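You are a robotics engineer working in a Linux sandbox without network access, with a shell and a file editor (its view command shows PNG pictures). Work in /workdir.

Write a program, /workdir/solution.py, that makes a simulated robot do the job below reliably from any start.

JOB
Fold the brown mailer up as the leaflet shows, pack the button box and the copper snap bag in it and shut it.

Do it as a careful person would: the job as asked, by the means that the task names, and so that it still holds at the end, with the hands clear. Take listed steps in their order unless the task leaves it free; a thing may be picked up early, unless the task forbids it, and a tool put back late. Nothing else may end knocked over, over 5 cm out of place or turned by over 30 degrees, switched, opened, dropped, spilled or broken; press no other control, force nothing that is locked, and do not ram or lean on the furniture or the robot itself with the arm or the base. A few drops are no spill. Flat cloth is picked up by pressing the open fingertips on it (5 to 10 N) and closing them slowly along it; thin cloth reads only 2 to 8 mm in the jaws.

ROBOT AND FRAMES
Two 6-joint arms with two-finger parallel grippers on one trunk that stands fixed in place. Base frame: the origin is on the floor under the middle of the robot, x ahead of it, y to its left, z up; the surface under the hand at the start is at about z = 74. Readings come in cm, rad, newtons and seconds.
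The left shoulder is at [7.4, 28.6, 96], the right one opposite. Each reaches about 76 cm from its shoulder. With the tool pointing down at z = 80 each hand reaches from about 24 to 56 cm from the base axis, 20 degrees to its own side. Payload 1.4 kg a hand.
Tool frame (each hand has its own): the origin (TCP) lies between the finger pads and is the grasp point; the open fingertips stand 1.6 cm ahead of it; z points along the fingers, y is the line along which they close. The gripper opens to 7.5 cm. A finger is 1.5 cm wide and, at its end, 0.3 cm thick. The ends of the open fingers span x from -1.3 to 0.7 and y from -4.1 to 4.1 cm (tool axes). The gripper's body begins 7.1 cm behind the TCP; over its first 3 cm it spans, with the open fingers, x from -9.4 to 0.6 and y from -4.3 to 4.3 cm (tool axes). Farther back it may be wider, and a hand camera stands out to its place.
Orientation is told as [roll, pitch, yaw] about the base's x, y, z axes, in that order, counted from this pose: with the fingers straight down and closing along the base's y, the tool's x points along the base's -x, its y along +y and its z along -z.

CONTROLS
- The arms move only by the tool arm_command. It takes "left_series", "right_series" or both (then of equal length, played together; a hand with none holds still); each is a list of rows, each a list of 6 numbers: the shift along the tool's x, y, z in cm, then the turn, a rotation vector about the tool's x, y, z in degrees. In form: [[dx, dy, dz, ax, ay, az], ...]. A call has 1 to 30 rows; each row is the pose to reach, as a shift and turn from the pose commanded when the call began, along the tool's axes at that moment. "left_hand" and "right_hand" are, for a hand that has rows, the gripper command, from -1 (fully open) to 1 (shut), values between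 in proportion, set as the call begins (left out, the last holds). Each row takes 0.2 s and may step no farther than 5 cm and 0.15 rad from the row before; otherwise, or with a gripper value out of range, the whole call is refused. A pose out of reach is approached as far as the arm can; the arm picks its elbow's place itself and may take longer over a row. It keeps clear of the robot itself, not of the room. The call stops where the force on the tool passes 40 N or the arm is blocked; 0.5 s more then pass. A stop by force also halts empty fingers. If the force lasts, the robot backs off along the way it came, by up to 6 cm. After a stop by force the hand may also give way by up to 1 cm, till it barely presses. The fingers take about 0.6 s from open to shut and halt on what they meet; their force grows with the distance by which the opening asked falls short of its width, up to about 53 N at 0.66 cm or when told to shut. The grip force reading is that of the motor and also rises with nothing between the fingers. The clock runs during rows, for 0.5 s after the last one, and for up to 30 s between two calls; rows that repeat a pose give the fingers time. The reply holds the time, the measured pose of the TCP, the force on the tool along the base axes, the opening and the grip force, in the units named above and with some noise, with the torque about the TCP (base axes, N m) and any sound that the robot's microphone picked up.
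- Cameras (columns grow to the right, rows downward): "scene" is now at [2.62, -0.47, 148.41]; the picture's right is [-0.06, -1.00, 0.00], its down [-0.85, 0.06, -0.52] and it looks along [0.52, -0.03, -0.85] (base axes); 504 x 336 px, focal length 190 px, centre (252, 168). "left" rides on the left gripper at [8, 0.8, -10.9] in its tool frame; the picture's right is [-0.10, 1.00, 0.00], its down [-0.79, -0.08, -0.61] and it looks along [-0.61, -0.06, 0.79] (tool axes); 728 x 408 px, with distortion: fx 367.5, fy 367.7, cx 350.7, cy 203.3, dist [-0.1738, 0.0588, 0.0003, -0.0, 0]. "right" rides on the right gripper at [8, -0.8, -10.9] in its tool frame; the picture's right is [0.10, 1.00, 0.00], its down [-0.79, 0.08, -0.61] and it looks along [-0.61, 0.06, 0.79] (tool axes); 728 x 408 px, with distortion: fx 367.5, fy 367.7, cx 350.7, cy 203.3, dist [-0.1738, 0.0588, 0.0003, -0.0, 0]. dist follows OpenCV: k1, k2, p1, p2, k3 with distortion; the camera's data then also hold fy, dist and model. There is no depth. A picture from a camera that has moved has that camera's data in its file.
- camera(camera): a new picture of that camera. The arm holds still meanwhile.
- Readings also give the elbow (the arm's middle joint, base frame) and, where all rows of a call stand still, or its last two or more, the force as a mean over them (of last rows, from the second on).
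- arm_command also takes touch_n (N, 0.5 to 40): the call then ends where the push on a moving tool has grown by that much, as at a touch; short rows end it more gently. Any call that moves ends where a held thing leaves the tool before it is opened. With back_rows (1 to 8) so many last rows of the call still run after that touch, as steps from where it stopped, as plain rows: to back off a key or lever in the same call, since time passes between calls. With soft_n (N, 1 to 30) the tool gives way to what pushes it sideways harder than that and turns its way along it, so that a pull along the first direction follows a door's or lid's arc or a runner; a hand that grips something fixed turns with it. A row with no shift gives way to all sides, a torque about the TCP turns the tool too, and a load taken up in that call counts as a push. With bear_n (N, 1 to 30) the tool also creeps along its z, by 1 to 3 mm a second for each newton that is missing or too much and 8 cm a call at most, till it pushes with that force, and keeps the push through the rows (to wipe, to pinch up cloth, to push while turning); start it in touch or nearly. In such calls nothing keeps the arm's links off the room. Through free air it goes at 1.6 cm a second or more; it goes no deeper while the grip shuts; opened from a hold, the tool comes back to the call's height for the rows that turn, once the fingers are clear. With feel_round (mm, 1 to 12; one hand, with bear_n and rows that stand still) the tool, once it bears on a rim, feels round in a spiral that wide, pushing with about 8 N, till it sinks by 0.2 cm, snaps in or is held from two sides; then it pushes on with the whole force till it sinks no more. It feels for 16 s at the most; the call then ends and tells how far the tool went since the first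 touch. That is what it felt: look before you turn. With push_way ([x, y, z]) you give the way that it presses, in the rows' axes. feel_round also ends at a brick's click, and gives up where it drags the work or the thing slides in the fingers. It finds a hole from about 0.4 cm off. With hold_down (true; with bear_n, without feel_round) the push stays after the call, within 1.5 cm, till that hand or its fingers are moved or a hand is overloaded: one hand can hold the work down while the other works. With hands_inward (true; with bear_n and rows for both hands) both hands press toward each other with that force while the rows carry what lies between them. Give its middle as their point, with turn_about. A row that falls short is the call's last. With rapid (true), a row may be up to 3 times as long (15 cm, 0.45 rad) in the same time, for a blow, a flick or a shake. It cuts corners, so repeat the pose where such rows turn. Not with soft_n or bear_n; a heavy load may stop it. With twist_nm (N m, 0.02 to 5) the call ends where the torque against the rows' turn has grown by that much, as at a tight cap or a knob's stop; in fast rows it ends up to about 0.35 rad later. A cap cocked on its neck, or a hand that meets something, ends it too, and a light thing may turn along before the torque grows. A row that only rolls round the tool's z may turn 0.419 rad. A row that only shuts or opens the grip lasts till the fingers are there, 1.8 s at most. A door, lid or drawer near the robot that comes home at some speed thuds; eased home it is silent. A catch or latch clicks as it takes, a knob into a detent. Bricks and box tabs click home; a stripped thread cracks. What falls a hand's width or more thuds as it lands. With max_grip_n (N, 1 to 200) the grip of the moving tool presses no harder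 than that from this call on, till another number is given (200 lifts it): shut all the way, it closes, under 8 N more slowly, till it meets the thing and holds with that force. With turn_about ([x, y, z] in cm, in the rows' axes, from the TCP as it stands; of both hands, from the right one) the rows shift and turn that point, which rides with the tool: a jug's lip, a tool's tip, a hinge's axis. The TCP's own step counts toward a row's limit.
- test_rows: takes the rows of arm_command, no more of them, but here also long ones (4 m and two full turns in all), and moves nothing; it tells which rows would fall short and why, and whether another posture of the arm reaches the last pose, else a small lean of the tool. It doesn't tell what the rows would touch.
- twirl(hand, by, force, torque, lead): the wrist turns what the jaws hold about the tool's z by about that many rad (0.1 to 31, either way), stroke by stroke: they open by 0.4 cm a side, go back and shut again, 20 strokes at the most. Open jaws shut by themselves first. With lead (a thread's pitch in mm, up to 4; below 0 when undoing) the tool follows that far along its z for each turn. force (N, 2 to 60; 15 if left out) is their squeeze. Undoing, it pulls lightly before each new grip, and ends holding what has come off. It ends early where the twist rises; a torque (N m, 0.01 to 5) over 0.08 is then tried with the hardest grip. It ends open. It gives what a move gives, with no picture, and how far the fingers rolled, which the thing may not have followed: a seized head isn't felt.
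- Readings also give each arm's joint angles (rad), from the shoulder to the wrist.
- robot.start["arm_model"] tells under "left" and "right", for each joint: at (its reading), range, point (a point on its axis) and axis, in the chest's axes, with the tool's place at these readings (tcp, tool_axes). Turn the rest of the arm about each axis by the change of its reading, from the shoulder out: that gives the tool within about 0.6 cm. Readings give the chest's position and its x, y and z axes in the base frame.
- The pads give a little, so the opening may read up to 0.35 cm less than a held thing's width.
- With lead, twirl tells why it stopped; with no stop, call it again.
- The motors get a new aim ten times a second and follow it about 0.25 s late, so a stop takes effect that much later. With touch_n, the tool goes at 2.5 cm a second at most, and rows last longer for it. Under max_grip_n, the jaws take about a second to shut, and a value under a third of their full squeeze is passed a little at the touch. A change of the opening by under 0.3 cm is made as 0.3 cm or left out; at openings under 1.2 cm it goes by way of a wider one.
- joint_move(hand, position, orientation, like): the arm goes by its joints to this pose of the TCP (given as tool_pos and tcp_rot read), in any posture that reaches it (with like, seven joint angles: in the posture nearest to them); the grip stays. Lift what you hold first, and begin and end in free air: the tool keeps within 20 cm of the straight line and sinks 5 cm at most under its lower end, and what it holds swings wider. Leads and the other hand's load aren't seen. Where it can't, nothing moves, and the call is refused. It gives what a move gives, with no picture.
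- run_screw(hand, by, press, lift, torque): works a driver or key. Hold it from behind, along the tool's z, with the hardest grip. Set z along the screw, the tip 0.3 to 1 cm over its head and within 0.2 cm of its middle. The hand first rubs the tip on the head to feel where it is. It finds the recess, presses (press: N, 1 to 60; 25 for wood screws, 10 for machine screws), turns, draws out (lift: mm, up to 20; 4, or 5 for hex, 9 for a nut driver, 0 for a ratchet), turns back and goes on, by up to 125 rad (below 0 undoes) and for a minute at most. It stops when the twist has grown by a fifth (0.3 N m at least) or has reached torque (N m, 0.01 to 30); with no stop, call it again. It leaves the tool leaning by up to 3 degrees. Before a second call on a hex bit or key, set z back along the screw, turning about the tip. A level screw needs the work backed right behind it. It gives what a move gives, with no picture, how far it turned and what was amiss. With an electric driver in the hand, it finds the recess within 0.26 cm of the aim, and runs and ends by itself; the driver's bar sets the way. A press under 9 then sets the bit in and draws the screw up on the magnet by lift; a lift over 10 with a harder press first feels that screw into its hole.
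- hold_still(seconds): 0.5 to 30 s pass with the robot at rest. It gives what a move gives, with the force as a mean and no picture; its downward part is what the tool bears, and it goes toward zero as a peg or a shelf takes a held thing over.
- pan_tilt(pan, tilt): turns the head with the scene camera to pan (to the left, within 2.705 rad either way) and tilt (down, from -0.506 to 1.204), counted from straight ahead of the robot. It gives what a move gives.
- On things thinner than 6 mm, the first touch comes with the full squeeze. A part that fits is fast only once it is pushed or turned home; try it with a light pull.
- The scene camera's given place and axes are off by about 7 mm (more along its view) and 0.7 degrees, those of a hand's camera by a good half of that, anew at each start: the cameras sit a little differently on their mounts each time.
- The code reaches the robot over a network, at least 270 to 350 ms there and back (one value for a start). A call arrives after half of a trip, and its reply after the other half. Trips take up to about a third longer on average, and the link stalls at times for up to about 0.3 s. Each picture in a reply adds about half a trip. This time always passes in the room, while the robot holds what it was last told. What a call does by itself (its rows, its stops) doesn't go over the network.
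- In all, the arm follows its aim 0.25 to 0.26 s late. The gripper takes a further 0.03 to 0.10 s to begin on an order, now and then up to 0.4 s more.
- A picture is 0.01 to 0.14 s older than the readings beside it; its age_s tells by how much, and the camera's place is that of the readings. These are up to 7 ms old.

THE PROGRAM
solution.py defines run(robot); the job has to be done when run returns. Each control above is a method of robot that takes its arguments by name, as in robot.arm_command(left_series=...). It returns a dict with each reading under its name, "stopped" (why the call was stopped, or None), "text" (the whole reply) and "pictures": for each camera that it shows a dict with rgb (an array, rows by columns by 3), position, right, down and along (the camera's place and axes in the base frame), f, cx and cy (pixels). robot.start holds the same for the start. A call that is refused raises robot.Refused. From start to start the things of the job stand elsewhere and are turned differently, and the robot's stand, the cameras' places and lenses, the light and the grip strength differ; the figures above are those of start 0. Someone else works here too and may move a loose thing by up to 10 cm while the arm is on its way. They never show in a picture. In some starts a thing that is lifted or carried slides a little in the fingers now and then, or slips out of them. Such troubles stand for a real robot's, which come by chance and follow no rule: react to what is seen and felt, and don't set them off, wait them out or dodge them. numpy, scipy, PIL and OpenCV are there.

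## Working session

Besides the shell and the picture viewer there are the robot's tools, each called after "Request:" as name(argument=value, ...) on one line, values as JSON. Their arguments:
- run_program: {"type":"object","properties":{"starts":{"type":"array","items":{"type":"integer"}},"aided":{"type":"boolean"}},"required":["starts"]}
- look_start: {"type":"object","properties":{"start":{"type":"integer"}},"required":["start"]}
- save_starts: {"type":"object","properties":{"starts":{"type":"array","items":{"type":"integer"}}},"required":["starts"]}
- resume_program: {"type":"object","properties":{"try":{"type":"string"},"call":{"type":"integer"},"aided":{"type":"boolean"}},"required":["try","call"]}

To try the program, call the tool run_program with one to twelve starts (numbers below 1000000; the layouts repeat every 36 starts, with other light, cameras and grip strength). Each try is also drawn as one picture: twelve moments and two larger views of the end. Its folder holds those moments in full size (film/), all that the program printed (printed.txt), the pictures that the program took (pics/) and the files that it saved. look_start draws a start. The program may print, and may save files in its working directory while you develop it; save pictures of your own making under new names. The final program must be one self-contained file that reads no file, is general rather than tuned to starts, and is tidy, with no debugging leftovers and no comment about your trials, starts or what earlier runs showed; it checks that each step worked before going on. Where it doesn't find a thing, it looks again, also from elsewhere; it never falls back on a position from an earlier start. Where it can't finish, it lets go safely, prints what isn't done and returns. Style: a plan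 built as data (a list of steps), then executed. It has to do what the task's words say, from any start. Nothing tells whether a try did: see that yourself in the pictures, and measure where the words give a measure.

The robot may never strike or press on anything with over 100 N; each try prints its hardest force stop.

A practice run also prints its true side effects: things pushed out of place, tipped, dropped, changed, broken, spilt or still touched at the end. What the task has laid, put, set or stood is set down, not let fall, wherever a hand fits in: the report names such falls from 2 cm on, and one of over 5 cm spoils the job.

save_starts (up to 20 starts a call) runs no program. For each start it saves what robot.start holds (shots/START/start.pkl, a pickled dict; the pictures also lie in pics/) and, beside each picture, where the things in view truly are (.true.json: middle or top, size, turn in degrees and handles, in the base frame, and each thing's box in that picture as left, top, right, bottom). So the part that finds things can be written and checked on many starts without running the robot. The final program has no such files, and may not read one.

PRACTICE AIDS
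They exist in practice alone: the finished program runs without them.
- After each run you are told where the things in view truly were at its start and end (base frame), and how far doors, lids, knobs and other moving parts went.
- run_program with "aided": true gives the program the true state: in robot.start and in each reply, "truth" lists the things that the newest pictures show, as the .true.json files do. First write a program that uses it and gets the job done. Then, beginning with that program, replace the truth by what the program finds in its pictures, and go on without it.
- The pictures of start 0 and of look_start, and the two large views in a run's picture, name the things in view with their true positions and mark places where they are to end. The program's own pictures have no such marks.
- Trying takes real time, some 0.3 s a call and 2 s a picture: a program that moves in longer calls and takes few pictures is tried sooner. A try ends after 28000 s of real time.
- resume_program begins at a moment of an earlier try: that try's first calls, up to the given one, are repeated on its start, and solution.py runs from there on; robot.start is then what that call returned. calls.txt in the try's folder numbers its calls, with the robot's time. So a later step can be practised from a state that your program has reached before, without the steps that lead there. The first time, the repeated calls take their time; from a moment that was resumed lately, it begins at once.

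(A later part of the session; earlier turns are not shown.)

Request:
run_program(starts=[237,238,239,240,241,242,243,245,246,247,248,249], aided=true)

```text
start 237: the program ran to its end; ended at 1037 s after 437 calls; force stops 0; side effects: none; picture: runs/109_start237/film.png
truly, at the start (base frame, cm): brown mailer middle [36.0, 1.3, 74.1], turned -105.0 degrees; button box middle [47.9, -27.6, 74.9], turned 140.0 degrees; brown mailer inside top [36.4, 1.2, 74.3], turned -105.0 degrees; copper snap bag middle [57.6, 23.5, 74.9], turned 25.0 degrees; knurled mast rod middle [31.5, -56.0, 81.0], turned -90.0 degrees; plain mast rod middle [31.5, -61.5, 81.0], turned -90.0 degrees; teal thread cone middle [41.5, -54.2, 79.6], turned 120.0 degrees; orange thread cone middle [41.5, -63.5, 79.6], turned -20.0 degrees; peg block middle [31.5, -61.0, 75.2], turned -90.0 degrees; black thumb nut middle [31.5, -66.5, 76.1], turned -90.0 degrees; purple thread cone middle [51.0, -54.2, 79.6], turned 50.0 degrees; yellow thread cone middle [51.0, -63.5, 79.6], turned -90.0 degrees; brown mailer left inner wall middle [40.8, 19.3, 74.1], turned to -0.0 degrees (shut 90.0, open 0.0); brown mailer right inner wall middle [31.2, -16.7, 74.1], turned to -0.0 degrees (shut 90.0, open 0.0); bar rest middle [34.5, -88.0, 74.6], turned -90.0 degrees; cone stand base middle [45.2, -88.0, 78.5], turned -90.0 degrees
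truly, at the end (base frame, cm): brown mailer middle [44.2, 0.7, 74.1], turned -90.0 degrees; brown mailer left front ear middle [41.4, 9.2, 77.1], turned to 89.4 degrees (shut 90.0, open 0.0); brown mailer left wall top middle [44.3, 9.2, 80.2], turned to 93.3 degrees (shut 90.0, open 0.0); brown mailer right wall top middle [44.2, -7.9, 80.3], turned to 88.6 degrees (shut 90.0, open 0.0); brown mailer right front ear middle [41.2, -7.8, 77.1], turned to 89.4 degrees (shut 90.0, open 0.0); brown mailer left outer wall middle [44.3, 9.5, 77.2], turned to 89.6 degrees (shut 90.0, open 0.0); brown mailer left inner wall middle [44.3, 8.8, 77.2], turned to 86.0 degrees (shut 90.0, open 0.0); brown mailer right outer wall middle [44.2, -8.2, 77.2], turned to 89.5 degrees (shut 90.0, open 0.0); brown mailer left lid wing middle [44.4, 7.9, 77.8], turned to 101.0 degrees (shut 90.0, open 0.0); brown mailer right inner wall middle [44.2, -7.5, 77.3], turned to 90.8 degrees (shut 90.0, open 0.0); brown mailer right lid wing middle [44.3, -6.8, 77.8], turned to 94.9 degrees (shut 90.0, open 0.0); brown mailer front wall middle [39.0, 0.7, 77.2], turned to 89.2 degrees (shut 90.0, open 0.0); brown mailer tuck flap middle [39.3, 0.7, 77.1], turned to 88.1 degrees (shut 90.0, open 0.0); brown mailer lid middle [44.3, 0.7, 80.0], turned to 91.5 degrees (shut 90.0, open 0.0); brown mailer back wall middle [49.3, 0.6, 77.2], turned to 91.2 degrees (shut 90.0, open 0.0); knurled mast rod middle [31.5, -56.0, 81.0], turned -90.0 degrees
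truly, parts that move: brown mailer left inner wall turns from 90 (shut) to 0 (open) degrees: -0 at the start, -0.1 to 112.8 on the way, 86 at the end; brown mailer right inner wall turns from 90 (shut) to 0 (open) degrees: -0 at the start, -0 to 119.5 on the way, 90.8 at the end; brown mailer left front ear turns from 90 (shut) to 0 (open) degrees: -0 at the start, -29.4 to 146 on the way, 89.4 at the end; brown mailer left wall top turns from 90 (shut) to 0 (open) degrees: -0 at the start, -0 to 99.6 on the way, 93.3 at the end; brown mailer left outer wall turns from 90 (shut) to 0 (open) degrees: -0 at the start, -0.1 to 90.4 on the way, 89.6 at the end; brown mailer right wall top turns from 90 (shut) to 0 (open) degrees: -0 at the start, -0 to 98.6 on the way, 88.6 at the end; brown mailer right outer wall turns from 90 (shut) to 0 (open) degrees: -0 at the start, -0 to 90.4 on the way, 89.5 at the end; brown mailer right back ear turns from 90 (shut) to 0 (open) degrees: 0 at the start, -23.9 to 141.2 on the way, 89.4 at the end
[25] edge 24 far 68 mid 0 M 36.3,0.8,-105.2 G 0.3,-0.5,-0.2
The mailer is folded, packed and shut.
last: [437] press lid home: 92 88 off 0.0,0.0,-0.4   t=1037

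start 238: the program ran to its end; ended at 1097 s after 463 calls; force stops 2, the hardest at 40 N; side effects: none; picture: runs/109_start238/film.png
truly, at the start (base frame, cm): brown mailer middle [48.0, -5.4, 74.1], turned -93.0 degrees; button box middle [65.2, -25.1, 74.9], turned 59.0 degrees; brown mailer inside top [48.4, -5.4, 74.3], turned -93.0 degrees; copper snap bag middle [35.9, 25.4, 74.9], turned -5.0 degrees; knurled mast rod middle [36.5, -61.0, 81.0], turned -90.0 degrees; plain mast rod middle [36.5, -66.5, 81.0], turned -90.0 degrees; teal thread cone middle [46.5, -59.2, 79.6], turned 120.0 degrees; brown mailer left front ear middle [40.6, 5.8, 74.1], turned to -0.0 degrees (shut 90.0, open 0.0); peg block middle [36.5, -66.0, 75.2], turned -90.0 degrees; orange thread cone middle [46.5, -68.5, 79.6], turned -20.0 degrees; black thumb nut middle [36.5, -71.5, 76.1], turned -90.0 degrees; brown mailer left wall top middle [48.9, 9.9, 74.1], turned to -0.0 degrees (shut 90.0, open 0.0); brown mailer left inner wall middle [49.1, 13.2, 74.1], turned to 0.0 degrees (shut 90.0, open 0.0); brown mailer left outer wall middle [48.7, 6.5, 74.1], turned to -0.0 degrees (shut 90.0, open 0.0); brown mailer front wall middle [39.9, -4.9, 74.1], turned to -0.0 degrees (shut 90.0, open 0.0); purple thread cone middle [56.0, -59.2, 79.6], turned 50.0 degrees
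truly, at the end (base frame, cm): brown mailer middle [42.8, -1.6, 74.1], turned -92.0 degrees; brown mailer right wall top middle [42.5, -10.1, 80.3], turned to 84.1 degrees (shut 90.0, open 0.0); brown mailer right front ear middle [39.6, -10.0, 77.1], turned to 89.4 degrees (shut 90.0, open 0.0); brown mailer right outer wall middle [42.5, -10.5, 77.2], turned to 89.6 degrees (shut 90.0, open 0.0); brown mailer right lid wing middle [42.6, -9.2, 77.9], turned to 93.7 degrees (shut 90.0, open 0.0); brown mailer right inner wall middle [42.5, -9.7, 77.4], turned to 95.2 degrees (shut 90.0, open 0.0); brown mailer left wall top middle [43.1, 6.9, 80.3], turned to 85.1 degrees (shut 90.0, open 0.0); brown mailer left front ear middle [40.2, 7.0, 77.1], turned to 89.4 degrees (shut 90.0, open 0.0); brown mailer left outer wall middle [43.1, 7.2, 77.2], turned to 89.6 degrees (shut 90.0, open 0.0); brown mailer left inner wall middle [43.1, 6.5, 77.3], turned to 94.2 degrees (shut 90.0, open 0.0); brown mailer left lid wing middle [43.2, 5.9, 77.9], turned to 94.5 degrees (shut 90.0, open 0.0); brown mailer lid middle [42.9, -1.6, 80.1], turned to 90.5 degrees (shut 90.0, open 0.0); brown mailer tuck flap middle [37.9, -1.4, 77.3], turned to 89.0 degrees (shut 90.0, open 0.0); brown mailer front wall middle [37.6, -1.4, 77.2], turned to 89.3 degrees (shut 90.0, open 0.0); brown mailer back wall middle [47.9, -1.8, 77.2], turned to 90.8 degrees (shut 90.0, open 0.0)
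truly, parts that move: brown mailer left front ear turns from 90 (shut) to 0 (open) degrees: -0 at the start, -21.2 to 146.1 on the way, 89.4 at the end; brown mailer left wall top turns from 90 (shut) to 0 (open) degrees: -0 at the start, -0 to 99.6 on the way, 85.1 at the end; brown mailer left inner wall turns from 90 (shut) to 0 (open) degrees: 0 at the start, 0 to 119.2 on the way, 94.2 at the end; brown mailer left outer wall turns from 90 (shut) to 0 (open) degrees: -0 at the start, -0 to 90.4 on the way, 89.6 at the end; brown mailer front wall turns from 90 (shut) to 0 (open) degrees: -0 at the start, -0 to 145.9 on the way, 89.3 at the end; brown mailer right inner wall turns from 90 (shut) to 0 (open) degrees: -0 at the start, -0 to 119.3 on the way, 95.2 at the end; brown mailer right front ear turns from 90 (shut) to 0 (open) degrees: -0 at the start, -21.2 to 146.1 on the way, 89.4 at the end; brown mailer right wall top turns from 90 (shut) to 0 (open) degrees: -0 at the start, -0.1 to 99 on the way, 84.1 at the end
[25] edge 29 far 76 mid 0 M 47.2,-5.0,-93.0 G -0.8,0.4,-0.0
The mailer is folded, packed and shut.
last: [463] press lid home: 90 89 off 0.1,-0.0,0.9 {'tu': -13, 'Lto': 4, 'Lin': -5, 'Lwi': 5, 'Rto': 5, 'Rin': -6}  t=1097

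start 239: the program ran to its end; ended at 1076 s after 446 calls; force stops 0; side effects: none; picture: runs/109_start239/film.png
truly, at the start (base frame, cm): brown mailer middle [31.2, -7.1, 74.1], turned -95.0 degrees; button box middle [46.3, -31.8, 74.9], turned -93.0 degrees; brown mailer inside top [31.6, -7.2, 74.3], turned -95.0 degrees; copper snap bag middle [48.2, 12.5, 74.9], turned 145.0 degrees; knurled mast rod middle [26.5, -66.0, 81.0], turned -90.0 degrees; teal thread cone middle [36.5, -64.2, 79.6], turned 120.0 degrees; plain mast rod middle [26.5, -71.5, 81.0], turned -90.0 degrees; peg block middle [26.5, -71.0, 75.2], turned -90.0 degrees; purple thread cone middle [46.0, -64.2, 79.6], turned 50.0 degrees; orange thread cone middle [36.5, -73.5, 79.6], turned -20.0 degrees; brown mailer right inner wall middle [29.6, -25.6, 74.1], turned to -0.0 degrees (shut 90.0, open 0.0); black thumb nut middle [26.5, -76.5, 76.1], turned -90.0 degrees; brown mailer right wall top middle [29.9, -22.3, 74.1], turned to -0.0 degrees (shut 90.0, open 0.0); yellow thread cone middle [46.0, -73.5, 79.6], turned -90.0 degrees; brown mailer right outer wall middle [30.2, -19.0, 74.1], turned to -0.0 degrees (shut 90.0, open 0.0); brown mailer left inner wall middle [32.9, 11.4, 74.1], turned to -0.0 degrees (shut 90.0, open 0.0)
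truly, at the end (base frame, cm): brown mailer middle [43.5, -0.8, 74.1], turned -91.0 degrees; brown mailer right wall top middle [43.4, -9.3, 80.3], turned to 89.9 degrees (shut 90.0, open 0.0); brown mailer right front ear middle [40.4, -9.3, 77.1], turned to 89.4 degrees (shut 90.0, open 0.0); brown mailer left wall top middle [43.6, 7.7, 80.2], turned to 91.9 degrees (shut 90.0, open 0.0); brown mailer right outer wall middle [43.4, -9.6, 77.2], turned to 89.5 degrees (shut 90.0, open 0.0); brown mailer left front ear middle [40.7, 7.8, 77.1], turned to 89.4 degrees (shut 90.0, open 0.0); brown mailer right inner wall middle [43.4, -8.9, 77.3], turned to 89.5 degrees (shut 90.0, open 0.0); brown mailer right lid wing middle [43.5, -8.3, 77.8], turned to 94.5 degrees (shut 90.0, open 0.0); brown mailer left outer wall middle [43.6, 8.1, 77.2], turned to 89.6 degrees (shut 90.0, open 0.0); brown mailer left inner wall middle [43.6, 7.4, 77.3], turned to 87.4 degrees (shut 90.0, open 0.0); brown mailer left lid wing middle [43.7, 6.7, 77.8], turned to 94.7 degrees (shut 90.0, open 0.0); brown mailer front wall middle [38.3, -0.7, 77.2], turned to 89.2 degrees (shut 90.0, open 0.0); brown mailer tuck flap middle [38.6, -0.7, 77.1], turned to 88.1 degrees (shut 90.0, open 0.0); brown mailer lid middle [43.5, -0.8, 80.0], turned to 91.5 degrees (shut 90.0, open 0.0); brown mailer back wall middle [48.6, -0.9, 77.2], turned to 91.2 degrees (shut 90.0, open 0.0); mailer leaflet middle [72.8, -10.3, 87.3], turned -82.0 degrees
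truly, parts that move: brown mailer right inner wall turns from 90 (shut) to 0 (open) degrees: -0 at the start, -0 to 119.5 on the way, 89.5 at the end; brown mailer right wall top turns from 90 (shut) to 0 (open) degrees: -0 at the start, -0 to 94.8 on the way, 89.9 at the end; brown mailer right outer wall turns from 90 (shut) to 0 (open) degrees: -0 at the start, -0 to 90.4 on the way, 89.5 at the end; brown mailer left inner wall turns from 90 (shut) to 0 (open) degrees: -0 at the start, -0 to 114.6 on the way, 87.4 at the end; brown mailer left wall top turns from 90 (shut) to 0 (open) degrees: -0 at the start, -0 to 99.6 on the way, 91.9 at the end; brown mailer right front ear turns from 90 (shut) to 0 (open) degrees: -0 at the start, -27.8 to 144.9 on the way, 89.4 at the end; brown mailer right back ear turns from 90 (shut) to 0 (open) degrees: 0 at the start, -23.8 to 147 on the way, 89.4 at the end; brown mailer right lid wing turns from 90 (shut) to 0 (open) degrees: 0 at the start, -0.2 to 162.2 on the way, 94.5 at the end
[25] edge 22 far 63 mid 0 M 30.7,-7.3,-95.4 G -0.5,-0.2,-0.4
The mailer is folded, packed and shut.
last: [446] press lid home: 92 88 off 0.1,-0.1,0.8 {'tu': -11}  t=1076

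start 240: the program ran to its end; ended at 1061 s after 446 calls; force stops 0; side effects: none; picture: runs/109_start240/film.png
truly, at the start (base frame, cm): brown mailer middle [45.8, -5.1, 74.1], turned -87.0 degrees; button box middle [59.3, -34.9, 74.9], turned 127.0 degrees; brown mailer inside top [46.2, -5.1, 74.3], turned -87.0 degrees; copper snap bag middle [69.8, 17.9, 74.9], turned -75.0 degrees; knurled mast rod middle [41.5, -61.0, 81.0], turned -90.0 degrees; plain mast rod middle [41.5, -66.5, 81.0], turned -90.0 degrees; peg block middle [41.5, -66.0, 75.2], turned -90.0 degrees; teal thread cone middle [51.5, -59.2, 79.6], turned 120.0 degrees; black thumb nut middle [41.5, -71.5, 76.1], turned -90.0 degrees; orange thread cone middle [51.5, -68.5, 79.6], turned -20.0 degrees; purple thread cone middle [61.0, -59.2, 79.6], turned 50.0 degrees; yellow thread cone middle [61.0, -68.5, 79.6], turned -90.0 degrees; brown mailer left inner wall middle [44.8, 13.4, 74.1], turned to -0.0 degrees (shut 90.0, open 0.0); brown mailer right inner wall middle [46.7, -23.7, 74.1], turned to -0.0 degrees (shut 90.0, open 0.0); brown mailer left wall top middle [45.0, 10.2, 74.1], turned to -0.0 degrees (shut 90.0, open 0.0); brown mailer right wall top middle [46.6, -20.4, 74.1], turned to -0.0 degrees (shut 90.0, open 0.0)
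truly, at the end (base frame, cm): brown mailer middle [41.7, -0.4, 74.1], turned -94.0 degrees; brown mailer right wall top middle [41.0, -8.9, 80.3], turned to 82.4 degrees (shut 90.0, open 0.0); brown mailer right front ear middle [38.1, -8.6, 77.1], turned to 89.4 degrees (shut 90.0, open 0.0); brown mailer left wall top middle [42.3, 8.1, 80.3], turned to 84.6 degrees (shut 90.0, open 0.0); brown mailer right outer wall middle [41.0, -9.2, 77.2], turned to 89.6 degrees (shut 90.0, open 0.0); brown mailer left front ear middle [39.4, 8.3, 77.1], turned to 89.4 degrees (shut 90.0, open 0.0); brown mailer right inner wall middle [41.1, -8.5, 77.4], turned to 96.9 degrees (shut 90.0, open 0.0); brown mailer right lid wing middle [41.2, -7.9, 77.8], turned to 94.8 degrees (shut 90.0, open 0.0); brown mailer left outer wall middle [42.4, 8.5, 77.2], turned to 89.6 degrees (shut 90.0, open 0.0); brown mailer left inner wall middle [42.3, 7.7, 77.3], turned to 94.7 degrees (shut 90.0, open 0.0); brown mailer left lid wing middle [42.4, 7.3, 77.8], turned to 89.0 degrees (shut 90.0, open 0.0); brown mailer lid middle [41.7, -0.4, 80.0], turned to 91.5 degrees (shut 90.0, open 0.0); brown mailer front wall middle [36.5, 0.0, 77.2], turned to 89.2 degrees (shut 90.0, open 0.0); brown mailer tuck flap middle [36.8, 0.0, 77.1], turned to 88.1 degrees (shut 90.0, open 0.0); brown mailer back wall middle [46.8, -0.8, 77.2], turned to 91.2 degrees (shut 90.0, open 0.0)
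truly, parts that move: brown mailer left inner wall turns from 90 (shut) to 0 (open) degrees: -0 at the start, -0 to 119.2 on the way, 94.7 at the end; brown mailer right inner wall turns from 90 (shut) to 0 (open) degrees: -0 at the start, -0 to 119.3 on the way, 96.9 at the end; brown mailer left wall top turns from 90 (shut) to 0 (open) degrees: -0 at the start, -0.1 to 99.7 on the way, 84.6 at the end; brown mailer right wall top turns from 90 (shut) to 0 (open) degrees: -0 at the start, -0 to 94.2 on the way, 82.4 at the end; brown mailer left front ear turns from 90 (shut) to 0 (open) degrees: -0 at the start, -12.8 to 146.5 on the way, 89.4 at the end; brown mailer right front ear turns from 90 (shut) to 0 (open) degrees: -0 at the start, -12.8 to 145.4 on the way, 89.4 at the end; brown mailer right outer wall turns from 90 (shut) to 0 (open) degrees: -0 at the start, -0 to 90.4 on the way, 89.6 at the end; brown mailer front wall turns from 90 (shut) to 0 (open) degrees: 0 at the start, 0 to 142.6 on the way, 89.2 at the end
[25] edge 33 far 77 mid 0 M 44.8,-5.1,-87.0 G -1.0,0.0,0.0
The mailer is folded, packed and shut.
last: [446] press lid home: 92 88 off -0.0,0.1,-0.3 {'Lto': 5, 'Lin': -5, 'Rto': 7, 'Rin': -7}  t=1061

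start 241: the program ran to its end; ended at 1038 s after 435 calls; force stops 0; side effects: none; picture: runs/109_start241/film.png
truly, at the start (base frame, cm): brown mailer middle [39.8, -0.8, 74.1], turned 59.0 degrees; button box middle [40.3, -33.0, 74.9], turned 125.0 degrees; brown mailer inside top [39.5, -0.6, 74.3], turned 59.0 degrees; copper snap bag middle [62.2, 18.8, 74.9], turned 62.0 degrees; brown mailer left wall top middle [31.9, -13.9, 74.1], turned to -0.0 degrees (shut 90.0, open 0.0); brown mailer left outer wall middle [33.6, -11.0, 74.1], turned to -0.0 degrees (shut 90.0, open 0.0); brown mailer left inner wall middle [30.2, -16.7, 74.1], turned to -0.0 degrees (shut 90.0, open 0.0); brown mailer left back ear middle [27.4, -5.8, 74.1], turned to 0.0 degrees (shut 90.0, open 0.0); brown mailer left front ear middle [41.1, -14.2, 74.1], turned to -0.0 degrees (shut 90.0, open 0.0); brown mailer left lid wing middle [20.8, -0.8, 74.1], turned to 0.0 degrees (shut 90.0, open 0.0); brown mailer back wall middle [32.8, 3.5, 74.1], turned to -0.0 degrees (shut 90.0, open 0.0); brown mailer front wall middle [46.8, -5.0, 74.1], turned to 0.0 degrees (shut 90.0, open 0.0); brown mailer lid middle [25.9, 7.6, 74.1], turned to -0.0 degrees (shut 90.0, open 0.0); brown mailer right back ear middle [38.5, 12.6, 74.1], turned to 0.0 degrees (shut 90.0, open 0.0); brown mailer right outer wall middle [46.0, 9.4, 74.1], turned to -0.0 degrees (shut 90.0, open 0.0); brown mailer tuck flap middle [19.4, 11.6, 74.1], turned to -0.0 degrees (shut 90.0, open 0.0)
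truly, at the end (base frame, cm): brown mailer middle [45.2, -0.5, 74.1], turned -91.0 degrees; brown mailer right wall top middle [45.1, -9.0, 80.3], turned to 88.2 degrees (shut 90.0, open 0.0); brown mailer right front ear middle [42.2, -9.0, 77.1], turned to 89.4 degrees (shut 90.0, open 0.0); brown mailer left front ear middle [42.4, 8.0, 77.1], turned to 89.4 degrees (shut 90.0, open 0.0); brown mailer left wall top middle [45.3, 8.0, 80.3], turned to 90.1 degrees (shut 90.0, open 0.0); brown mailer right outer wall middle [45.1, -9.4, 77.2], turned to 89.5 degrees (shut 90.0, open 0.0); brown mailer right inner wall middle [45.1, -8.7, 77.3], turned to 91.2 degrees (shut 90.0, open 0.0); brown mailer right lid wing middle [45.3, -8.0, 77.8], turned to 95.5 degrees (shut 90.0, open 0.0); brown mailer left outer wall middle [45.3, 8.3, 77.2], turned to 89.5 degrees (shut 90.0, open 0.0); brown mailer left inner wall middle [45.3, 7.6, 77.3], turned to 89.2 degrees (shut 90.0, open 0.0); brown mailer left lid wing middle [45.4, 7.1, 77.8], turned to 92.6 degrees (shut 90.0, open 0.0); brown mailer front wall middle [40.0, -0.5, 77.2], turned to 89.2 degrees (shut 90.0, open 0.0); brown mailer tuck flap middle [40.3, -0.5, 77.1], turned to 88.1 degrees (shut 90.0, open 0.0); brown mailer lid middle [45.3, -0.5, 80.0], turned to 91.5 degrees (shut 90.0, open 0.0); brown mailer back wall middle [50.3, -0.6, 77.2], turned to 91.2 degrees (shut 90.0, open 0.0); knurled mast rod middle [31.5, -61.0, 81.0], turned -90.0 degrees
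truly, parts that move: brown mailer left wall top turns from 90 (shut) to 0 (open) degrees: -0 at the start, -0 to 99.7 on the way, 90.1 at the end; brown mailer left outer wall turns from 90 (shut) to 0 (open) degrees: -0 at the start, -0 to 90.4 on the way, 89.5 at the end; brown mailer left inner wall turns from 90 (shut) to 0 (open) degrees: -0 at the start, -0 to 119.5 on the way, 89.2 at the end; brown mailer left back ear turns from 90 (shut) to 0 (open) degrees: 0 at the start, -23.9 to 151 on the way, 89.4 at the end; brown mailer left front ear turns from 90 (shut) to 0 (open) degrees: -0 at the start, -27.8 to 145.6 on the way, 89.4 at the end; brown mailer left lid wing turns from 90 (shut) to 0 (open) degrees: 0 at the start, -0.1 to 157.8 on the way, 92.6 at the end; brown mailer back wall turns from 90 (shut) to 0 (open) degrees: -0 at the start, -0.1 to 146.4 on the way, 91.2 at the end; brown mailer front wall turns from 90 (shut) to 0 (open) degrees: 0 at the start, 0 to 148.4 on the way, 89.2 at the end
[25] edge 24 far 70 mid 0 M 39.2,-1.1,58.6 G -0.6,-0.3,-0.4
The mailer is folded, packed and shut.
last: [435] press lid home: 92 88 off -0.1,0.1,0.7 {'tu': -13}  t=1038

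start 242: the program ran to its end; ended at 946 s after 400 calls; force stops 0; side effects: none; picture: runs/109_start242/film.png
truly, at the start (base frame, cm): brown mailer middle [45.5, -2.4, 74.1], turned 14.0 degrees; button box middle [41.9, -46.4, 74.9], turned 153.0 degrees; brown mailer inside top [45.4, -2.0, 74.3], turned 14.0 degrees; copper snap bag middle [44.7, 31.2, 74.9], turned 83.0 degrees; knurled mast rod middle [31.5, -61.0, 81.0], turned -90.0 degrees; plain mast rod middle [31.5, -66.5, 81.0], turned -90.0 degrees; teal thread cone middle [41.5, -59.2, 79.6], turned 120.0 degrees; brown mailer left lid wing middle [32.0, 11.0, 74.1], turned to 0.0 degrees (shut 90.0, open 0.0); brown mailer left back ear middle [33.1, 2.8, 74.1], turned to 0.0 degrees (shut 90.0, open 0.0); brown mailer lid middle [41.6, 13.4, 74.1], turned to -0.0 degrees (shut 90.0, open 0.0); peg block middle [31.5, -66.0, 75.2], turned -90.0 degrees; orange thread cone middle [41.5, -68.5, 79.6], turned -20.0 degrees; brown mailer tuck flap middle [39.8, 20.8, 74.1], turned to -0.0 degrees (shut 90.0, open 0.0); brown mailer back wall middle [43.5, 5.6, 74.1], turned to -0.0 degrees (shut 90.0, open 0.0); black thumb nut middle [31.5, -71.5, 76.1], turned -90.0 degrees; purple thread cone middle [51.0, -59.2, 79.6], turned 50.0 degrees
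truly, at the end (base frame, cm): brown mailer middle [44.4, -2.0, 74.1], turned -91.0 degrees; brown mailer right wall top middle [44.2, -10.5, 80.3], turned to 89.7 degrees (shut 90.0, open 0.0); brown mailer right front ear middle [41.2, -10.4, 77.1], turned to 89.4 degrees (shut 90.0, open 0.0); brown mailer right outer wall middle [44.1, -10.9, 77.2], turned to 89.5 degrees (shut 90.0, open 0.0); brown mailer right inner wall middle [44.2, -10.1, 77.3], turned to 89.6 degrees (shut 90.0, open 0.0); brown mailer right lid wing middle [44.3, -9.4, 77.8], turned to 96.9 degrees (shut 90.0, open 0.0); brown mailer left wall top middle [44.6, 6.5, 80.2], turned to 90.8 degrees (shut 90.0, open 0.0); brown mailer left front ear middle [41.6, 6.6, 77.1], turned to 89.4 degrees (shut 90.0, open 0.0); brown mailer left outer wall middle [44.6, 6.8, 77.2], turned to 89.5 degrees (shut 90.0, open 0.0); brown mailer left inner wall middle [44.6, 6.1, 77.3], turned to 88.6 degrees (shut 90.0, open 0.0); brown mailer left lid wing middle [44.7, 5.4, 77.8], turned to 97.7 degrees (shut 90.0, open 0.0); brown mailer front wall middle [39.2, -1.9, 77.2], turned to 89.2 degrees (shut 90.0, open 0.0); brown mailer tuck flap middle [39.5, -1.9, 77.1], turned to 88.1 degrees (shut 90.0, open 0.0); brown mailer lid middle [44.4, -2.0, 80.0], turned to 91.5 degrees (shut 90.0, open 0.0); brown mailer back wall middle [49.4, -2.1, 77.2], turned to 91.2 degrees (shut 90.0, open 0.0); knurled mast rod middle [31.5, -61.0, 81.0], turned -90.0 degrees
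truly, parts that move: brown mailer left lid wing turns from 90 (shut) to 0 (open) degrees: 0 at the start, -0.1 to 166.7 on the way, 97.7 at the end; brown mailer left back ear turns from 90 (shut) to 0 (open) degrees: 0 at the start, -23.8 to 149.4 on the way, 89.4 at the end; brown mailer lid turns from 90 (shut) to 0 (open) degrees: -0 at the start, -9.5 to 91.5 on the way, 91.5 at the end; brown mailer tuck flap turns from 90 (shut) to 0 (open) degrees: -0 at the start, -0 to 112.7 on the way, 88.1 at the end; brown mailer back wall turns from 90 (shut) to 0 (open) degrees: -0 at the start, -0 to 146.4 on the way, 91.2 at the end; brown mailer right lid wing turns from 90 (shut) to 0 (open) degrees: 0 at the start, -0.1 to 165.7 on the way, 96.9 at the end; brown mailer left front ear turns from 90 (shut) to 0 (open) degrees: -0 at the start, -27.8 to 145 on the way, 89.4 at the end; brown mailer left inner wall turns from 90 (shut) to 0 (open) degrees: -0 at the start, -0 to 119.5 on the way, 88.6 at the end
[25] edge 24 far 69 mid 0 M 44.1,-2.8,13.6 G -1.4,-0.4,-0.4
The mailer is folded, packed and shut.
last: [400] press lid home: 92 88 off -0.1,-0.1,0.0 {'tu': -11}  t=946

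start 243: the program ran to its end; ended at 1110 s after 446 calls; force stops 0; side effects: none; picture: runs/109_start243/film.png
truly, at the start (base frame, cm): brown mailer middle [43.6, 0.2, 74.1], turned 132.0 degrees; button box middle [60.3, -28.8, 74.9], turned 49.0 degrees; brown mailer inside top [43.3, -0.1, 74.3], turned 132.0 degrees; copper snap bag middle [45.3, 28.3, 74.9], turned -166.0 degrees; knurled mast rod middle [36.5, -51.0, 81.0], turned -90.0 degrees; plain mast rod middle [36.5, -56.5, 81.0], turned -90.0 degrees; teal thread cone middle [46.5, -49.2, 79.6], turned 120.0 degrees; peg block middle [36.5, -56.0, 75.2], turned -90.0 degrees; black thumb nut middle [36.5, -61.5, 76.1], turned -90.0 degrees; orange thread cone middle [46.5, -58.5, 79.6], turned -20.0 degrees; purple thread cone middle [56.0, -49.2, 79.6], turned 50.0 degrees; yellow thread cone middle [56.0, -58.5, 79.6], turned -90.0 degrees; bar rest middle [39.5, -83.0, 74.6], turned -90.0 degrees; brown mailer left lid wing middle [38.2, -18.1, 74.1], turned to 0.0 degrees (shut 90.0, open 0.0); brown mailer right inner wall middle [31.1, 13.9, 74.1], turned to -0.0 degrees (shut 90.0, open 0.0); cone stand base middle [50.2, -83.0, 78.5], turned -90.0 degrees
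truly, at the end (base frame, cm): brown mailer middle [42.5, -0.6, 74.1], turned -91.0 degrees; brown mailer right wall top middle [42.4, -9.1, 80.3], turned to 88.4 degrees (shut 90.0, open 0.0); brown mailer right front ear middle [39.4, -9.0, 77.1], turned to 89.4 degrees (shut 90.0, open 0.0); brown mailer left wall top middle [42.7, 8.0, 80.3], turned to 87.1 degrees (shut 90.0, open 0.0); brown mailer right outer wall middle [42.3, -9.4, 77.2], turned to 89.5 degrees (shut 90.0, open 0.0); brown mailer left front ear middle [39.7, 8.0, 77.1], turned to 89.4 degrees (shut 90.0, open 0.0); brown mailer right inner wall middle [42.4, -8.7, 77.3], turned to 90.9 degrees (shut 90.0, open 0.0); brown mailer right lid wing middle [42.5, -8.1, 77.8], turned to 94.4 degrees (shut 90.0, open 0.0); brown mailer left outer wall middle [42.7, 8.3, 77.2], turned to 89.5 degrees (shut 90.0, open 0.0); brown mailer left inner wall middle [42.7, 7.6, 77.3], turned to 92.3 degrees (shut 90.0, open 0.0); brown mailer left lid wing middle [42.8, 6.8, 77.8], turned to 99.4 degrees (shut 90.0, open 0.0); brown mailer front wall middle [37.3, -0.5, 77.2], turned to 89.2 degrees (shut 90.0, open 0.0); brown mailer tuck flap middle [37.6, -0.5, 77.1], turned to 88.1 degrees (shut 90.0, open 0.0); brown mailer lid middle [42.5, -0.6, 80.0], turned to 91.5 degrees (shut 90.0, open 0.0); brown mailer back wall middle [47.6, -0.6, 77.2], turned to 91.2 degrees (shut 90.0, open 0.0); knurled mast rod middle [36.5, -51.0, 81.0], turned -90.0 degrees
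truly, parts that move: brown mailer left lid wing turns from 90 (shut) to 0 (open) degrees: 0 at the start, 0 to 169.6 on the way, 99.4 at the end; brown mailer right inner wall turns from 90 (shut) to 0 (open) degrees: -0 at the start, -0 to 119.3 on the way, 90.9 at the end; brown mailer right wall top turns from 90 (shut) to 0 (open) degrees: -0 at the start, -0 to 98.9 on the way, 88.4 at the end; brown mailer right front ear turns from 90 (shut) to 0 (open) degrees: -0 at the start, -29.3 to 145.4 on the way, 89.4 at the end; brown mailer right outer wall turns from 90 (shut) to 0 (open) degrees: -0 at the start, -0 to 90.4 on the way, 89.5 at the end; brown mailer tuck flap turns from 90 (shut) to 0 (open) degrees: -0 at the start, -0 to 115.7 on the way, 88.1 at the end; brown mailer lid turns from 90 (shut) to 0 (open) degrees: -0 at the start, -10.7 to 91.5 on the way, 91.5 at the end; brown mailer right back ear turns from 90 (shut) to 0 (open) degrees: 0 at the start, -23.9 to 138.6 on the way, 89.4 at the end
[25] edge 30 far 73 mid 0 M 43.1,0.1,132.0 G -0.5,-0.1,0.0
The mailer is folded, packed and shut.
last: [446] press lid home: 92 88 off -0.1,-0.2,-0.2 {'tu': -10}  t=1110

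start 245: the program ran to its end; ended at 1091 s after 450 calls; force stops 1, the hardest at 40 N; side effects: none; picture: runs/109_start245/film.png
truly, at the start (base frame, cm): brown mailer middle [42.9, -0.9, 74.1], turned -78.0 degrees; button box middle [54.0, -27.6, 74.9], turned -147.0 degrees; brown mailer inside top [43.3, -0.8, 74.3], turned -78.0 degrees; copper snap bag middle [47.1, 27.2, 74.9], turned -24.0 degrees; knurled mast rod middle [36.5, -61.0, 81.0], turned -90.0 degrees; plain mast rod middle [36.5, -66.5, 81.0], turned -90.0 degrees; teal thread cone middle [46.5, -59.2, 79.6], turned 120.0 degrees; peg block middle [36.5, -66.0, 75.2], turned -90.0 degrees; black thumb nut middle [36.5, -71.5, 76.1], turned -90.0 degrees; orange thread cone middle [46.5, -68.5, 79.6], turned -20.0 degrees; purple thread cone middle [56.0, -59.2, 79.6], turned 50.0 degrees; brown mailer right inner wall middle [47.0, -19.1, 74.1], turned to -0.0 degrees (shut 90.0, open 0.0); brown mailer left inner wall middle [38.9, 17.2, 74.1], turned to -0.0 degrees (shut 90.0, open 0.0); yellow thread cone middle [56.0, -68.5, 79.6], turned -90.0 degrees; brown mailer right front ear middle [37.4, -13.2, 74.1], turned to -0.0 degrees (shut 90.0, open 0.0); brown mailer right wall top middle [46.2, -15.9, 74.1], turned to -0.0 degrees (shut 90.0, open 0.0)
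truly, at the end (base frame, cm): brown mailer middle [43.8, 0.0, 74.1], turned -92.0 degrees; brown mailer right wall top middle [43.5, -8.5, 80.3], turned to 88.9 degrees (shut 90.0, open 0.0); brown mailer right front ear middle [40.6, -8.3, 77.1], turned to 89.4 degrees (shut 90.0, open 0.0); brown mailer left wall top middle [44.2, 8.6, 80.3], turned to 90.1 degrees (shut 90.0, open 0.0); brown mailer left front ear middle [41.3, 8.7, 77.1], turned to 89.4 degrees (shut 90.0, open 0.0); brown mailer right outer wall middle [43.5, -8.8, 77.2], turned to 89.5 degrees (shut 90.0, open 0.0); brown mailer right inner wall middle [43.5, -8.1, 77.3], turned to 90.4 degrees (shut 90.0, open 0.0); brown mailer left outer wall middle [44.2, 8.9, 77.2], turned to 89.5 degrees (shut 90.0, open 0.0); brown mailer right lid wing middle [43.7, -7.3, 77.8], turned to 100.0 degrees (shut 90.0, open 0.0); brown mailer left inner wall middle [44.2, 8.2, 77.3], turned to 89.2 degrees (shut 90.0, open 0.0); brown mailer left lid wing middle [44.3, 7.4, 77.8], turned to 98.5 degrees (shut 90.0, open 0.0); brown mailer front wall middle [38.7, 0.3, 77.2], turned to 89.2 degrees (shut 90.0, open 0.0); brown mailer tuck flap middle [39.0, 0.3, 77.1], turned to 88.1 degrees (shut 90.0, open 0.0); brown mailer lid middle [43.9, 0.0, 80.0], turned to 91.5 degrees (shut 90.0, open 0.0); brown mailer back wall middle [48.9, -0.2, 77.2], turned to 91.2 degrees (shut 90.0, open 0.0)
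truly, parts that move: brown mailer right inner wall turns from 90 (shut) to 0 (open) degrees: -0 at the start, -0 to 119.2 on the way, 90.4 at the end; brown mailer left inner wall turns from 90 (shut) to 0 (open) degrees: -0 at the start, -0.1 to 119.3 on the way, 89.2 at the end; brown mailer right front ear turns from 90 (shut) to 0 (open) degrees: -0 at the start, -27.9 to 145.4 on the way, 89.4 at the end; brown mailer right wall top turns from 90 (shut) to 0 (open) degrees: -0 at the start, -0 to 99.5 on the way, 88.9 at the end; brown mailer left wall top turns from 90 (shut) to 0 (open) degrees: -0 at the start, -0.1 to 99.6 on the way, 90.1 at the end; brown mailer left outer wall turns from 90 (shut) to 0 (open) degrees: -0 at the start, -0.1 to 90.4 on the way, 89.5 at the end; brown mailer left front ear turns from 90 (shut) to 0 (open) degrees: -0 at the start, -27.9 to 146.1 on the way, 89.4 at the end; brown mailer right outer wall turns from 90 (shut) to 0 (open) degrees: -0 at the start, -0.1 to 90.4 on the way, 89.5 at the end
[25] edge 28 far 74 mid 0 M 42.1,-0.6,-77.1 G -0.8,0.3,0.9
The mailer is folded, packed and shut.
last: [450] press lid home: 92 88 off 0.1,0.0,-0.3 {'tu': -12}  t=1091

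start 246: the program ran to its end; ended at 1023 s after 441 calls; force stops 0; side effects: none; picture: runs/109_start246/film.png
truly, at the start (base frame, cm): brown mailer middle [47.1, 2.7, 74.1], turned -118.0 degrees; button box middle [41.0, -28.9, 74.9], turned 133.0 degrees; brown mailer inside top [47.5, 2.5, 74.3], turned -118.0 degrees; copper snap bag middle [54.2, 32.1, 74.9], turned -154.0 degrees; brown mailer right inner wall middle [38.5, -13.8, 74.1], turned to -0.0 degrees (shut 90.0, open 0.0); brown mailer right wall top middle [40.0, -10.9, 74.1], turned to -0.0 degrees (shut 90.0, open 0.0); brown mailer right front ear middle [35.0, -3.1, 74.1], turned to -0.0 degrees (shut 90.0, open 0.0); brown mailer right outer wall middle [41.6, -7.9, 74.1], turned to -0.0 degrees (shut 90.0, open 0.0); brown mailer right back ear middle [49.2, -10.6, 74.1], turned to 0.0 degrees (shut 90.0, open 0.0); brown mailer front wall middle [39.9, 6.5, 74.1], turned to 0.0 degrees (shut 90.0, open 0.0); brown mailer right lid wing middle [56.9, -13.7, 74.1], turned to 0.0 degrees (shut 90.0, open 0.0); brown mailer back wall middle [54.4, -1.2, 74.1], turned to -0.0 degrees (shut 90.0, open 0.0); brown mailer lid middle [61.5, -4.9, 74.1], turned to -0.0 degrees (shut 90.0, open 0.0); brown mailer left front ear middle [45.0, 15.9, 74.1], turned to -0.0 degrees (shut 90.0, open 0.0); brown mailer left outer wall middle [52.7, 13.2, 74.1], turned to -0.0 degrees (shut 90.0, open 0.0); brown mailer left back ear middle [59.3, 8.4, 74.1], turned to 0.0 degrees (shut 90.0, open 0.0)
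truly, at the end (base frame, cm): brown mailer middle [44.5, -0.4, 74.1], turned -91.0 degrees; brown mailer right wall top middle [44.4, -8.9, 80.3], turned to 84.1 degrees (shut 90.0, open 0.0); brown mailer right front ear middle [41.5, -8.9, 77.1], turned to 89.4 degrees (shut 90.0, open 0.0); brown mailer left wall top middle [44.6, 8.1, 80.2], turned to 93.3 degrees (shut 90.0, open 0.0); brown mailer left front ear middle [41.7, 8.2, 77.1], turned to 89.4 degrees (shut 90.0, open 0.0); brown mailer right outer wall middle [44.4, -9.3, 77.2], turned to 89.6 degrees (shut 90.0, open 0.0); brown mailer left outer wall middle [44.7, 8.4, 77.2], turned to 89.6 degrees (shut 90.0, open 0.0); brown mailer right inner wall middle [44.4, -8.5, 77.4], turned to 95.2 degrees (shut 90.0, open 0.0); brown mailer right lid wing middle [44.5, -7.9, 77.8], turned to 95.1 degrees (shut 90.0, open 0.0); brown mailer left inner wall middle [44.6, 7.7, 77.2], turned to 86.0 degrees (shut 90.0, open 0.0); brown mailer left lid wing middle [44.8, 7.0, 77.8], turned to 98.6 degrees (shut 90.0, open 0.0); brown mailer front wall middle [39.3, -0.3, 77.2], turned to 89.2 degrees (shut 90.0, open 0.0); brown mailer tuck flap middle [39.6, -0.3, 77.1], turned to 88.1 degrees (shut 90.0, open 0.0); brown mailer lid middle [44.6, -0.4, 80.0], turned to 91.5 degrees (shut 90.0, open 0.0); brown mailer back wall middle [49.6, -0.5, 77.2], turned to 91.2 degrees (shut 90.0, open 0.0); knurled mast rod middle [36.5, -56.0, 81.0], turned -90.0 degrees
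truly, parts that move: brown mailer right inner wall turns from 90 (shut) to 0 (open) degrees: -0 at the start, -0 to 119.1 on the way, 95.2 at the end; brown mailer right wall top turns from 90 (shut) to 0 (open) degrees: -0 at the start, -0.1 to 98.7 on the way, 84.1 at the end; brown mailer right front ear turns from 90 (shut) to 0 (open) degrees: -0 at the start, -28.6 to 145.3 on the way, 89.4 at the end; brown mailer right outer wall turns from 90 (shut) to 0 (open) degrees: -0 at the start, -0 to 90.5 on the way, 89.6 at the end; brown mailer right back ear turns from 90 (shut) to 0 (open) degrees: 0 at the start, -23.9 to 145.5 on the way, 89.4 at the end; brown mailer front wall turns from 90 (shut) to 0 (open) degrees: 0 at the start, 0 to 148.8 on the way, 89.2 at the end; brown mailer right lid wing turns from 90 (shut) to 0 (open) degrees: 0 at the start, 0 to 162.8 on the way, 95.1 at the end; brown mailer back wall turns from 90 (shut) to 0 (open) degrees: -0 at the start, -0 to 146.4 on the way, 91.2 at the end
[25] edge 29 far 73 mid 0 M 46.5,3.0,-117.0 G -0.6,0.3,1.0
The mailer is folded, packed and shut.
last: [441] press lid home: 92 88 off -0.1,-0.1,0.0 {'tu': -10, 'Rto': 5, 'Rin': -6}  t=1023

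start 247: the program ran to its end; ended at 1038 s after 446 calls; force stops 1, the hardest at 40 N; side effects: cs lower tipped; cs lower was pushed out of place; picture: runs/109_start247/film.png
truly, at the start (base frame, cm): brown mailer middle [46.1, 10.5, 74.1], turned 17.0 degrees; button box middle [44.4, -37.6, 74.9], turned -140.0 degrees; brown mailer inside top [46.0, 10.9, 74.3], turned 17.0 degrees; copper snap bag middle [41.7, 44.8, 74.9], turned 41.0 degrees; knurled mast rod middle [31.5, -51.0, 81.0], turned -90.0 degrees; teal thread cone middle [41.5, -49.2, 79.6], turned 120.0 degrees; plain mast rod middle [31.5, -56.5, 81.0], turned -90.0 degrees; orange thread cone middle [41.5, -58.5, 79.6], turned -20.0 degrees; purple thread cone middle [51.0, -49.2, 79.6], turned 50.0 degrees; peg block middle [31.5, -56.0, 75.2], turned -90.0 degrees; black thumb nut middle [31.5, -61.5, 76.1], turned -90.0 degrees; yellow thread cone middle [51.0, -58.5, 79.6], turned -90.0 degrees; brown mailer tuck flap middle [39.1, 33.3, 74.1], turned to -0.0 degrees (shut 90.0, open 0.0); brown mailer lid middle [41.3, 26.0, 74.1], turned to -0.0 degrees (shut 90.0, open 0.0); brown mailer left lid wing middle [31.8, 23.1, 74.1], turned to 0.0 degrees (shut 90.0, open 0.0); brown mailer right lid wing middle [50.8, 28.9, 74.1], turned to 0.0 degrees (shut 90.0, open 0.0)
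truly, at the end (base frame, cm): brown mailer middle [42.0, -0.2, 74.1], turned -92.0 degrees; brown mailer right wall top middle [41.7, -8.7, 80.3], turned to 83.6 degrees (shut 90.0, open 0.0); brown mailer right front ear middle [38.8, -8.6, 77.1], turned to 89.4 degrees (shut 90.0, open 0.0); brown mailer left wall top middle [42.2, 8.3, 80.3], turned to 83.7 degrees (shut 90.0, open 0.0); brown mailer left front ear middle [39.3, 8.4, 77.1], turned to 89.4 degrees (shut 90.0, open 0.0); brown mailer right outer wall middle [41.7, -9.0, 77.2], turned to 89.6 degrees (shut 90.0, open 0.0); brown mailer right inner wall middle [41.7, -8.3, 77.4], turned to 95.7 degrees (shut 90.0, open 0.0); brown mailer right lid wing middle [41.9, -7.7, 77.8], turned to 93.2 degrees (shut 90.0, open 0.0); brown mailer left outer wall middle [42.2, 8.7, 77.2], turned to 89.6 degrees (shut 90.0, open 0.0); brown mailer left inner wall middle [42.2, 8.0, 77.4], turned to 95.5 degrees (shut 90.0, open 0.0); brown mailer left lid wing middle [42.3, 7.4, 77.8], turned to 93.6 degrees (shut 90.0, open 0.0); brown mailer front wall middle [36.8, 0.0, 77.2], turned to 89.2 degrees (shut 90.0, open 0.0); brown mailer tuck flap middle [37.1, 0.0, 77.1], turned to 88.1 degrees (shut 90.0, open 0.0); brown mailer lid middle [42.0, -0.2, 80.0], turned to 91.5 degrees (shut 90.0, open 0.0); brown mailer back wall middle [47.1, -0.3, 77.2], turned to 91.2 degrees (shut 90.0, open 0.0); teal thread cone middle [41.5, -49.2, 79.6], turned 120.0 degrees
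truly, parts that move: brown mailer tuck flap turns from 90 (shut) to 0 (open) degrees: -0 at the start, -0 to 122.5 on the way, 88.1 at the end; brown mailer lid turns from 90 (shut) to 0 (open) degrees: -0 at the start, -8.1 to 91.5 on the way, 91.5 at the end; brown mailer left lid wing turns from 90 (shut) to 0 (open) degrees: 0 at the start, -0.2 to 159.7 on the way, 93.6 at the end; brown mailer right lid wing turns from 90 (shut) to 0 (open) degrees: 0 at the start, 0 to 159.8 on the way, 93.2 at the end; brown mailer left back ear turns from 90 (shut) to 0 (open) degrees: 0 at the start, -23.9 to 144.7 on the way, 89.4 at the end; brown mailer left front ear turns from 90 (shut) to 0 (open) degrees: -0 at the start, -29.1 to 145.3 on the way, 89.4 at the end; brown mailer back wall turns from 90 (shut) to 0 (open) degrees: -0 at the start, -0.1 to 146.4 on the way, 91.2 at the end; brown mailer left inner wall turns from 90 (shut) to 0 (open) degrees: -0 at the start, -0 to 119.2 on the way, 95.5 at the end
[25] edge 25 far 71 mid 0 M 45.9,10.3,17.0 G -0.2,-0.2,0.0
The mailer is folded, packed and shut.
last: [446] press lid home: 92 88 off -0.1,-0.0,0.2 {'tu': -11, 'Lto': 6, 'Lin': -6, 'Rto': 6, 'Rin': -6}  t=1038

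start 248: the program ran to its end; ended at 995 s after 412 calls; force stops 0; side effects: none; picture: runs/109_start248/film.png
truly, at the start (base frame, cm): brown mailer middle [44.7, 4.7, 74.1], turned -149.0 degrees; button box middle [45.6, -29.9, 74.9], turned 25.0 degrees; brown mailer inside top [44.9, 4.3, 74.3], turned -149.0 degrees; copper snap bag middle [53.2, 33.9, 74.9], turned 96.0 degrees; brown mailer right inner wall middle [28.8, -4.9, 74.1], turned to -0.0 degrees (shut 90.0, open 0.0); brown mailer right wall top middle [31.6, -3.2, 74.1], turned to -0.0 degrees (shut 90.0, open 0.0); brown mailer right outer wall middle [34.5, -1.4, 74.1], turned to -0.0 degrees (shut 90.0, open 0.0); brown mailer right back ear middle [39.7, -7.7, 74.1], turned to 0.0 degrees (shut 90.0, open 0.0); brown mailer right front ear middle [31.4, 6.1, 74.1], turned to -0.0 degrees (shut 90.0, open 0.0); brown mailer right lid wing middle [44.6, -14.4, 74.1], turned to 0.0 degrees (shut 90.0, open 0.0); brown mailer back wall middle [49.0, -2.4, 74.1], turned to -0.0 degrees (shut 90.0, open 0.0); brown mailer front wall middle [40.5, 11.7, 74.1], turned to 0.0 degrees (shut 90.0, open 0.0); brown mailer lid middle [53.1, -9.2, 74.1], turned to -0.0 degrees (shut 90.0, open 0.0); brown mailer tuck flap middle [57.0, -15.8, 74.1], turned to -0.0 degrees (shut 90.0, open 0.0); brown mailer left back ear middle [58.1, 3.3, 74.1], turned to 0.0 degrees (shut 90.0, open 0.0); brown mailer left front ear middle [49.8, 17.1, 74.1], turned to -0.0 degrees (shut 90.0, open 0.0)
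truly, at the end (base frame, cm): brown mailer middle [44.8, -0.2, 74.1], turned -93.0 degrees; brown mailer right wall top middle [44.4, -8.7, 80.3], turned to 89.5 degrees (shut 90.0, open 0.0); brown mailer right front ear middle [41.4, -8.6, 77.1], turned to 89.4 degrees (shut 90.0, open 0.0); brown mailer left front ear middle [42.4, 8.4, 77.1], turned to 89.4 degrees (shut 90.0, open 0.0); brown mailer left wall top middle [45.3, 8.3, 80.3], turned to 89.5 degrees (shut 90.0, open 0.0); brown mailer right outer wall middle [44.3, -9.1, 77.2], turned to 89.5 degrees (shut 90.0, open 0.0); brown mailer right inner wall middle [44.4, -8.4, 77.3], turned to 89.8 degrees (shut 90.0, open 0.0); brown mailer right lid wing middle [44.6, -7.7, 77.8], turned to 97.0 degrees (shut 90.0, open 0.0); brown mailer left outer wall middle [45.3, 8.6, 77.2], turned to 89.5 degrees (shut 90.0, open 0.0); brown mailer left inner wall middle [45.3, 7.9, 77.3], turned to 89.9 degrees (shut 90.0, open 0.0); brown mailer left lid wing middle [45.4, 7.1, 77.8], turned to 99.6 degrees (shut 90.0, open 0.0); brown mailer front wall middle [39.6, 0.1, 77.2], turned to 89.2 degrees (shut 90.0, open 0.0); brown mailer tuck flap middle [39.9, 0.0, 77.1], turned to 88.1 degrees (shut 90.0, open 0.0); brown mailer lid middle [44.9, -0.2, 80.0], turned to 91.5 degrees (shut 90.0, open 0.0); brown mailer back wall middle [49.9, -0.5, 77.2], turned to 91.2 degrees (shut 90.0, open 0.0); knurled mast rod middle [36.5, -51.0, 81.0], turned -90.0 degrees
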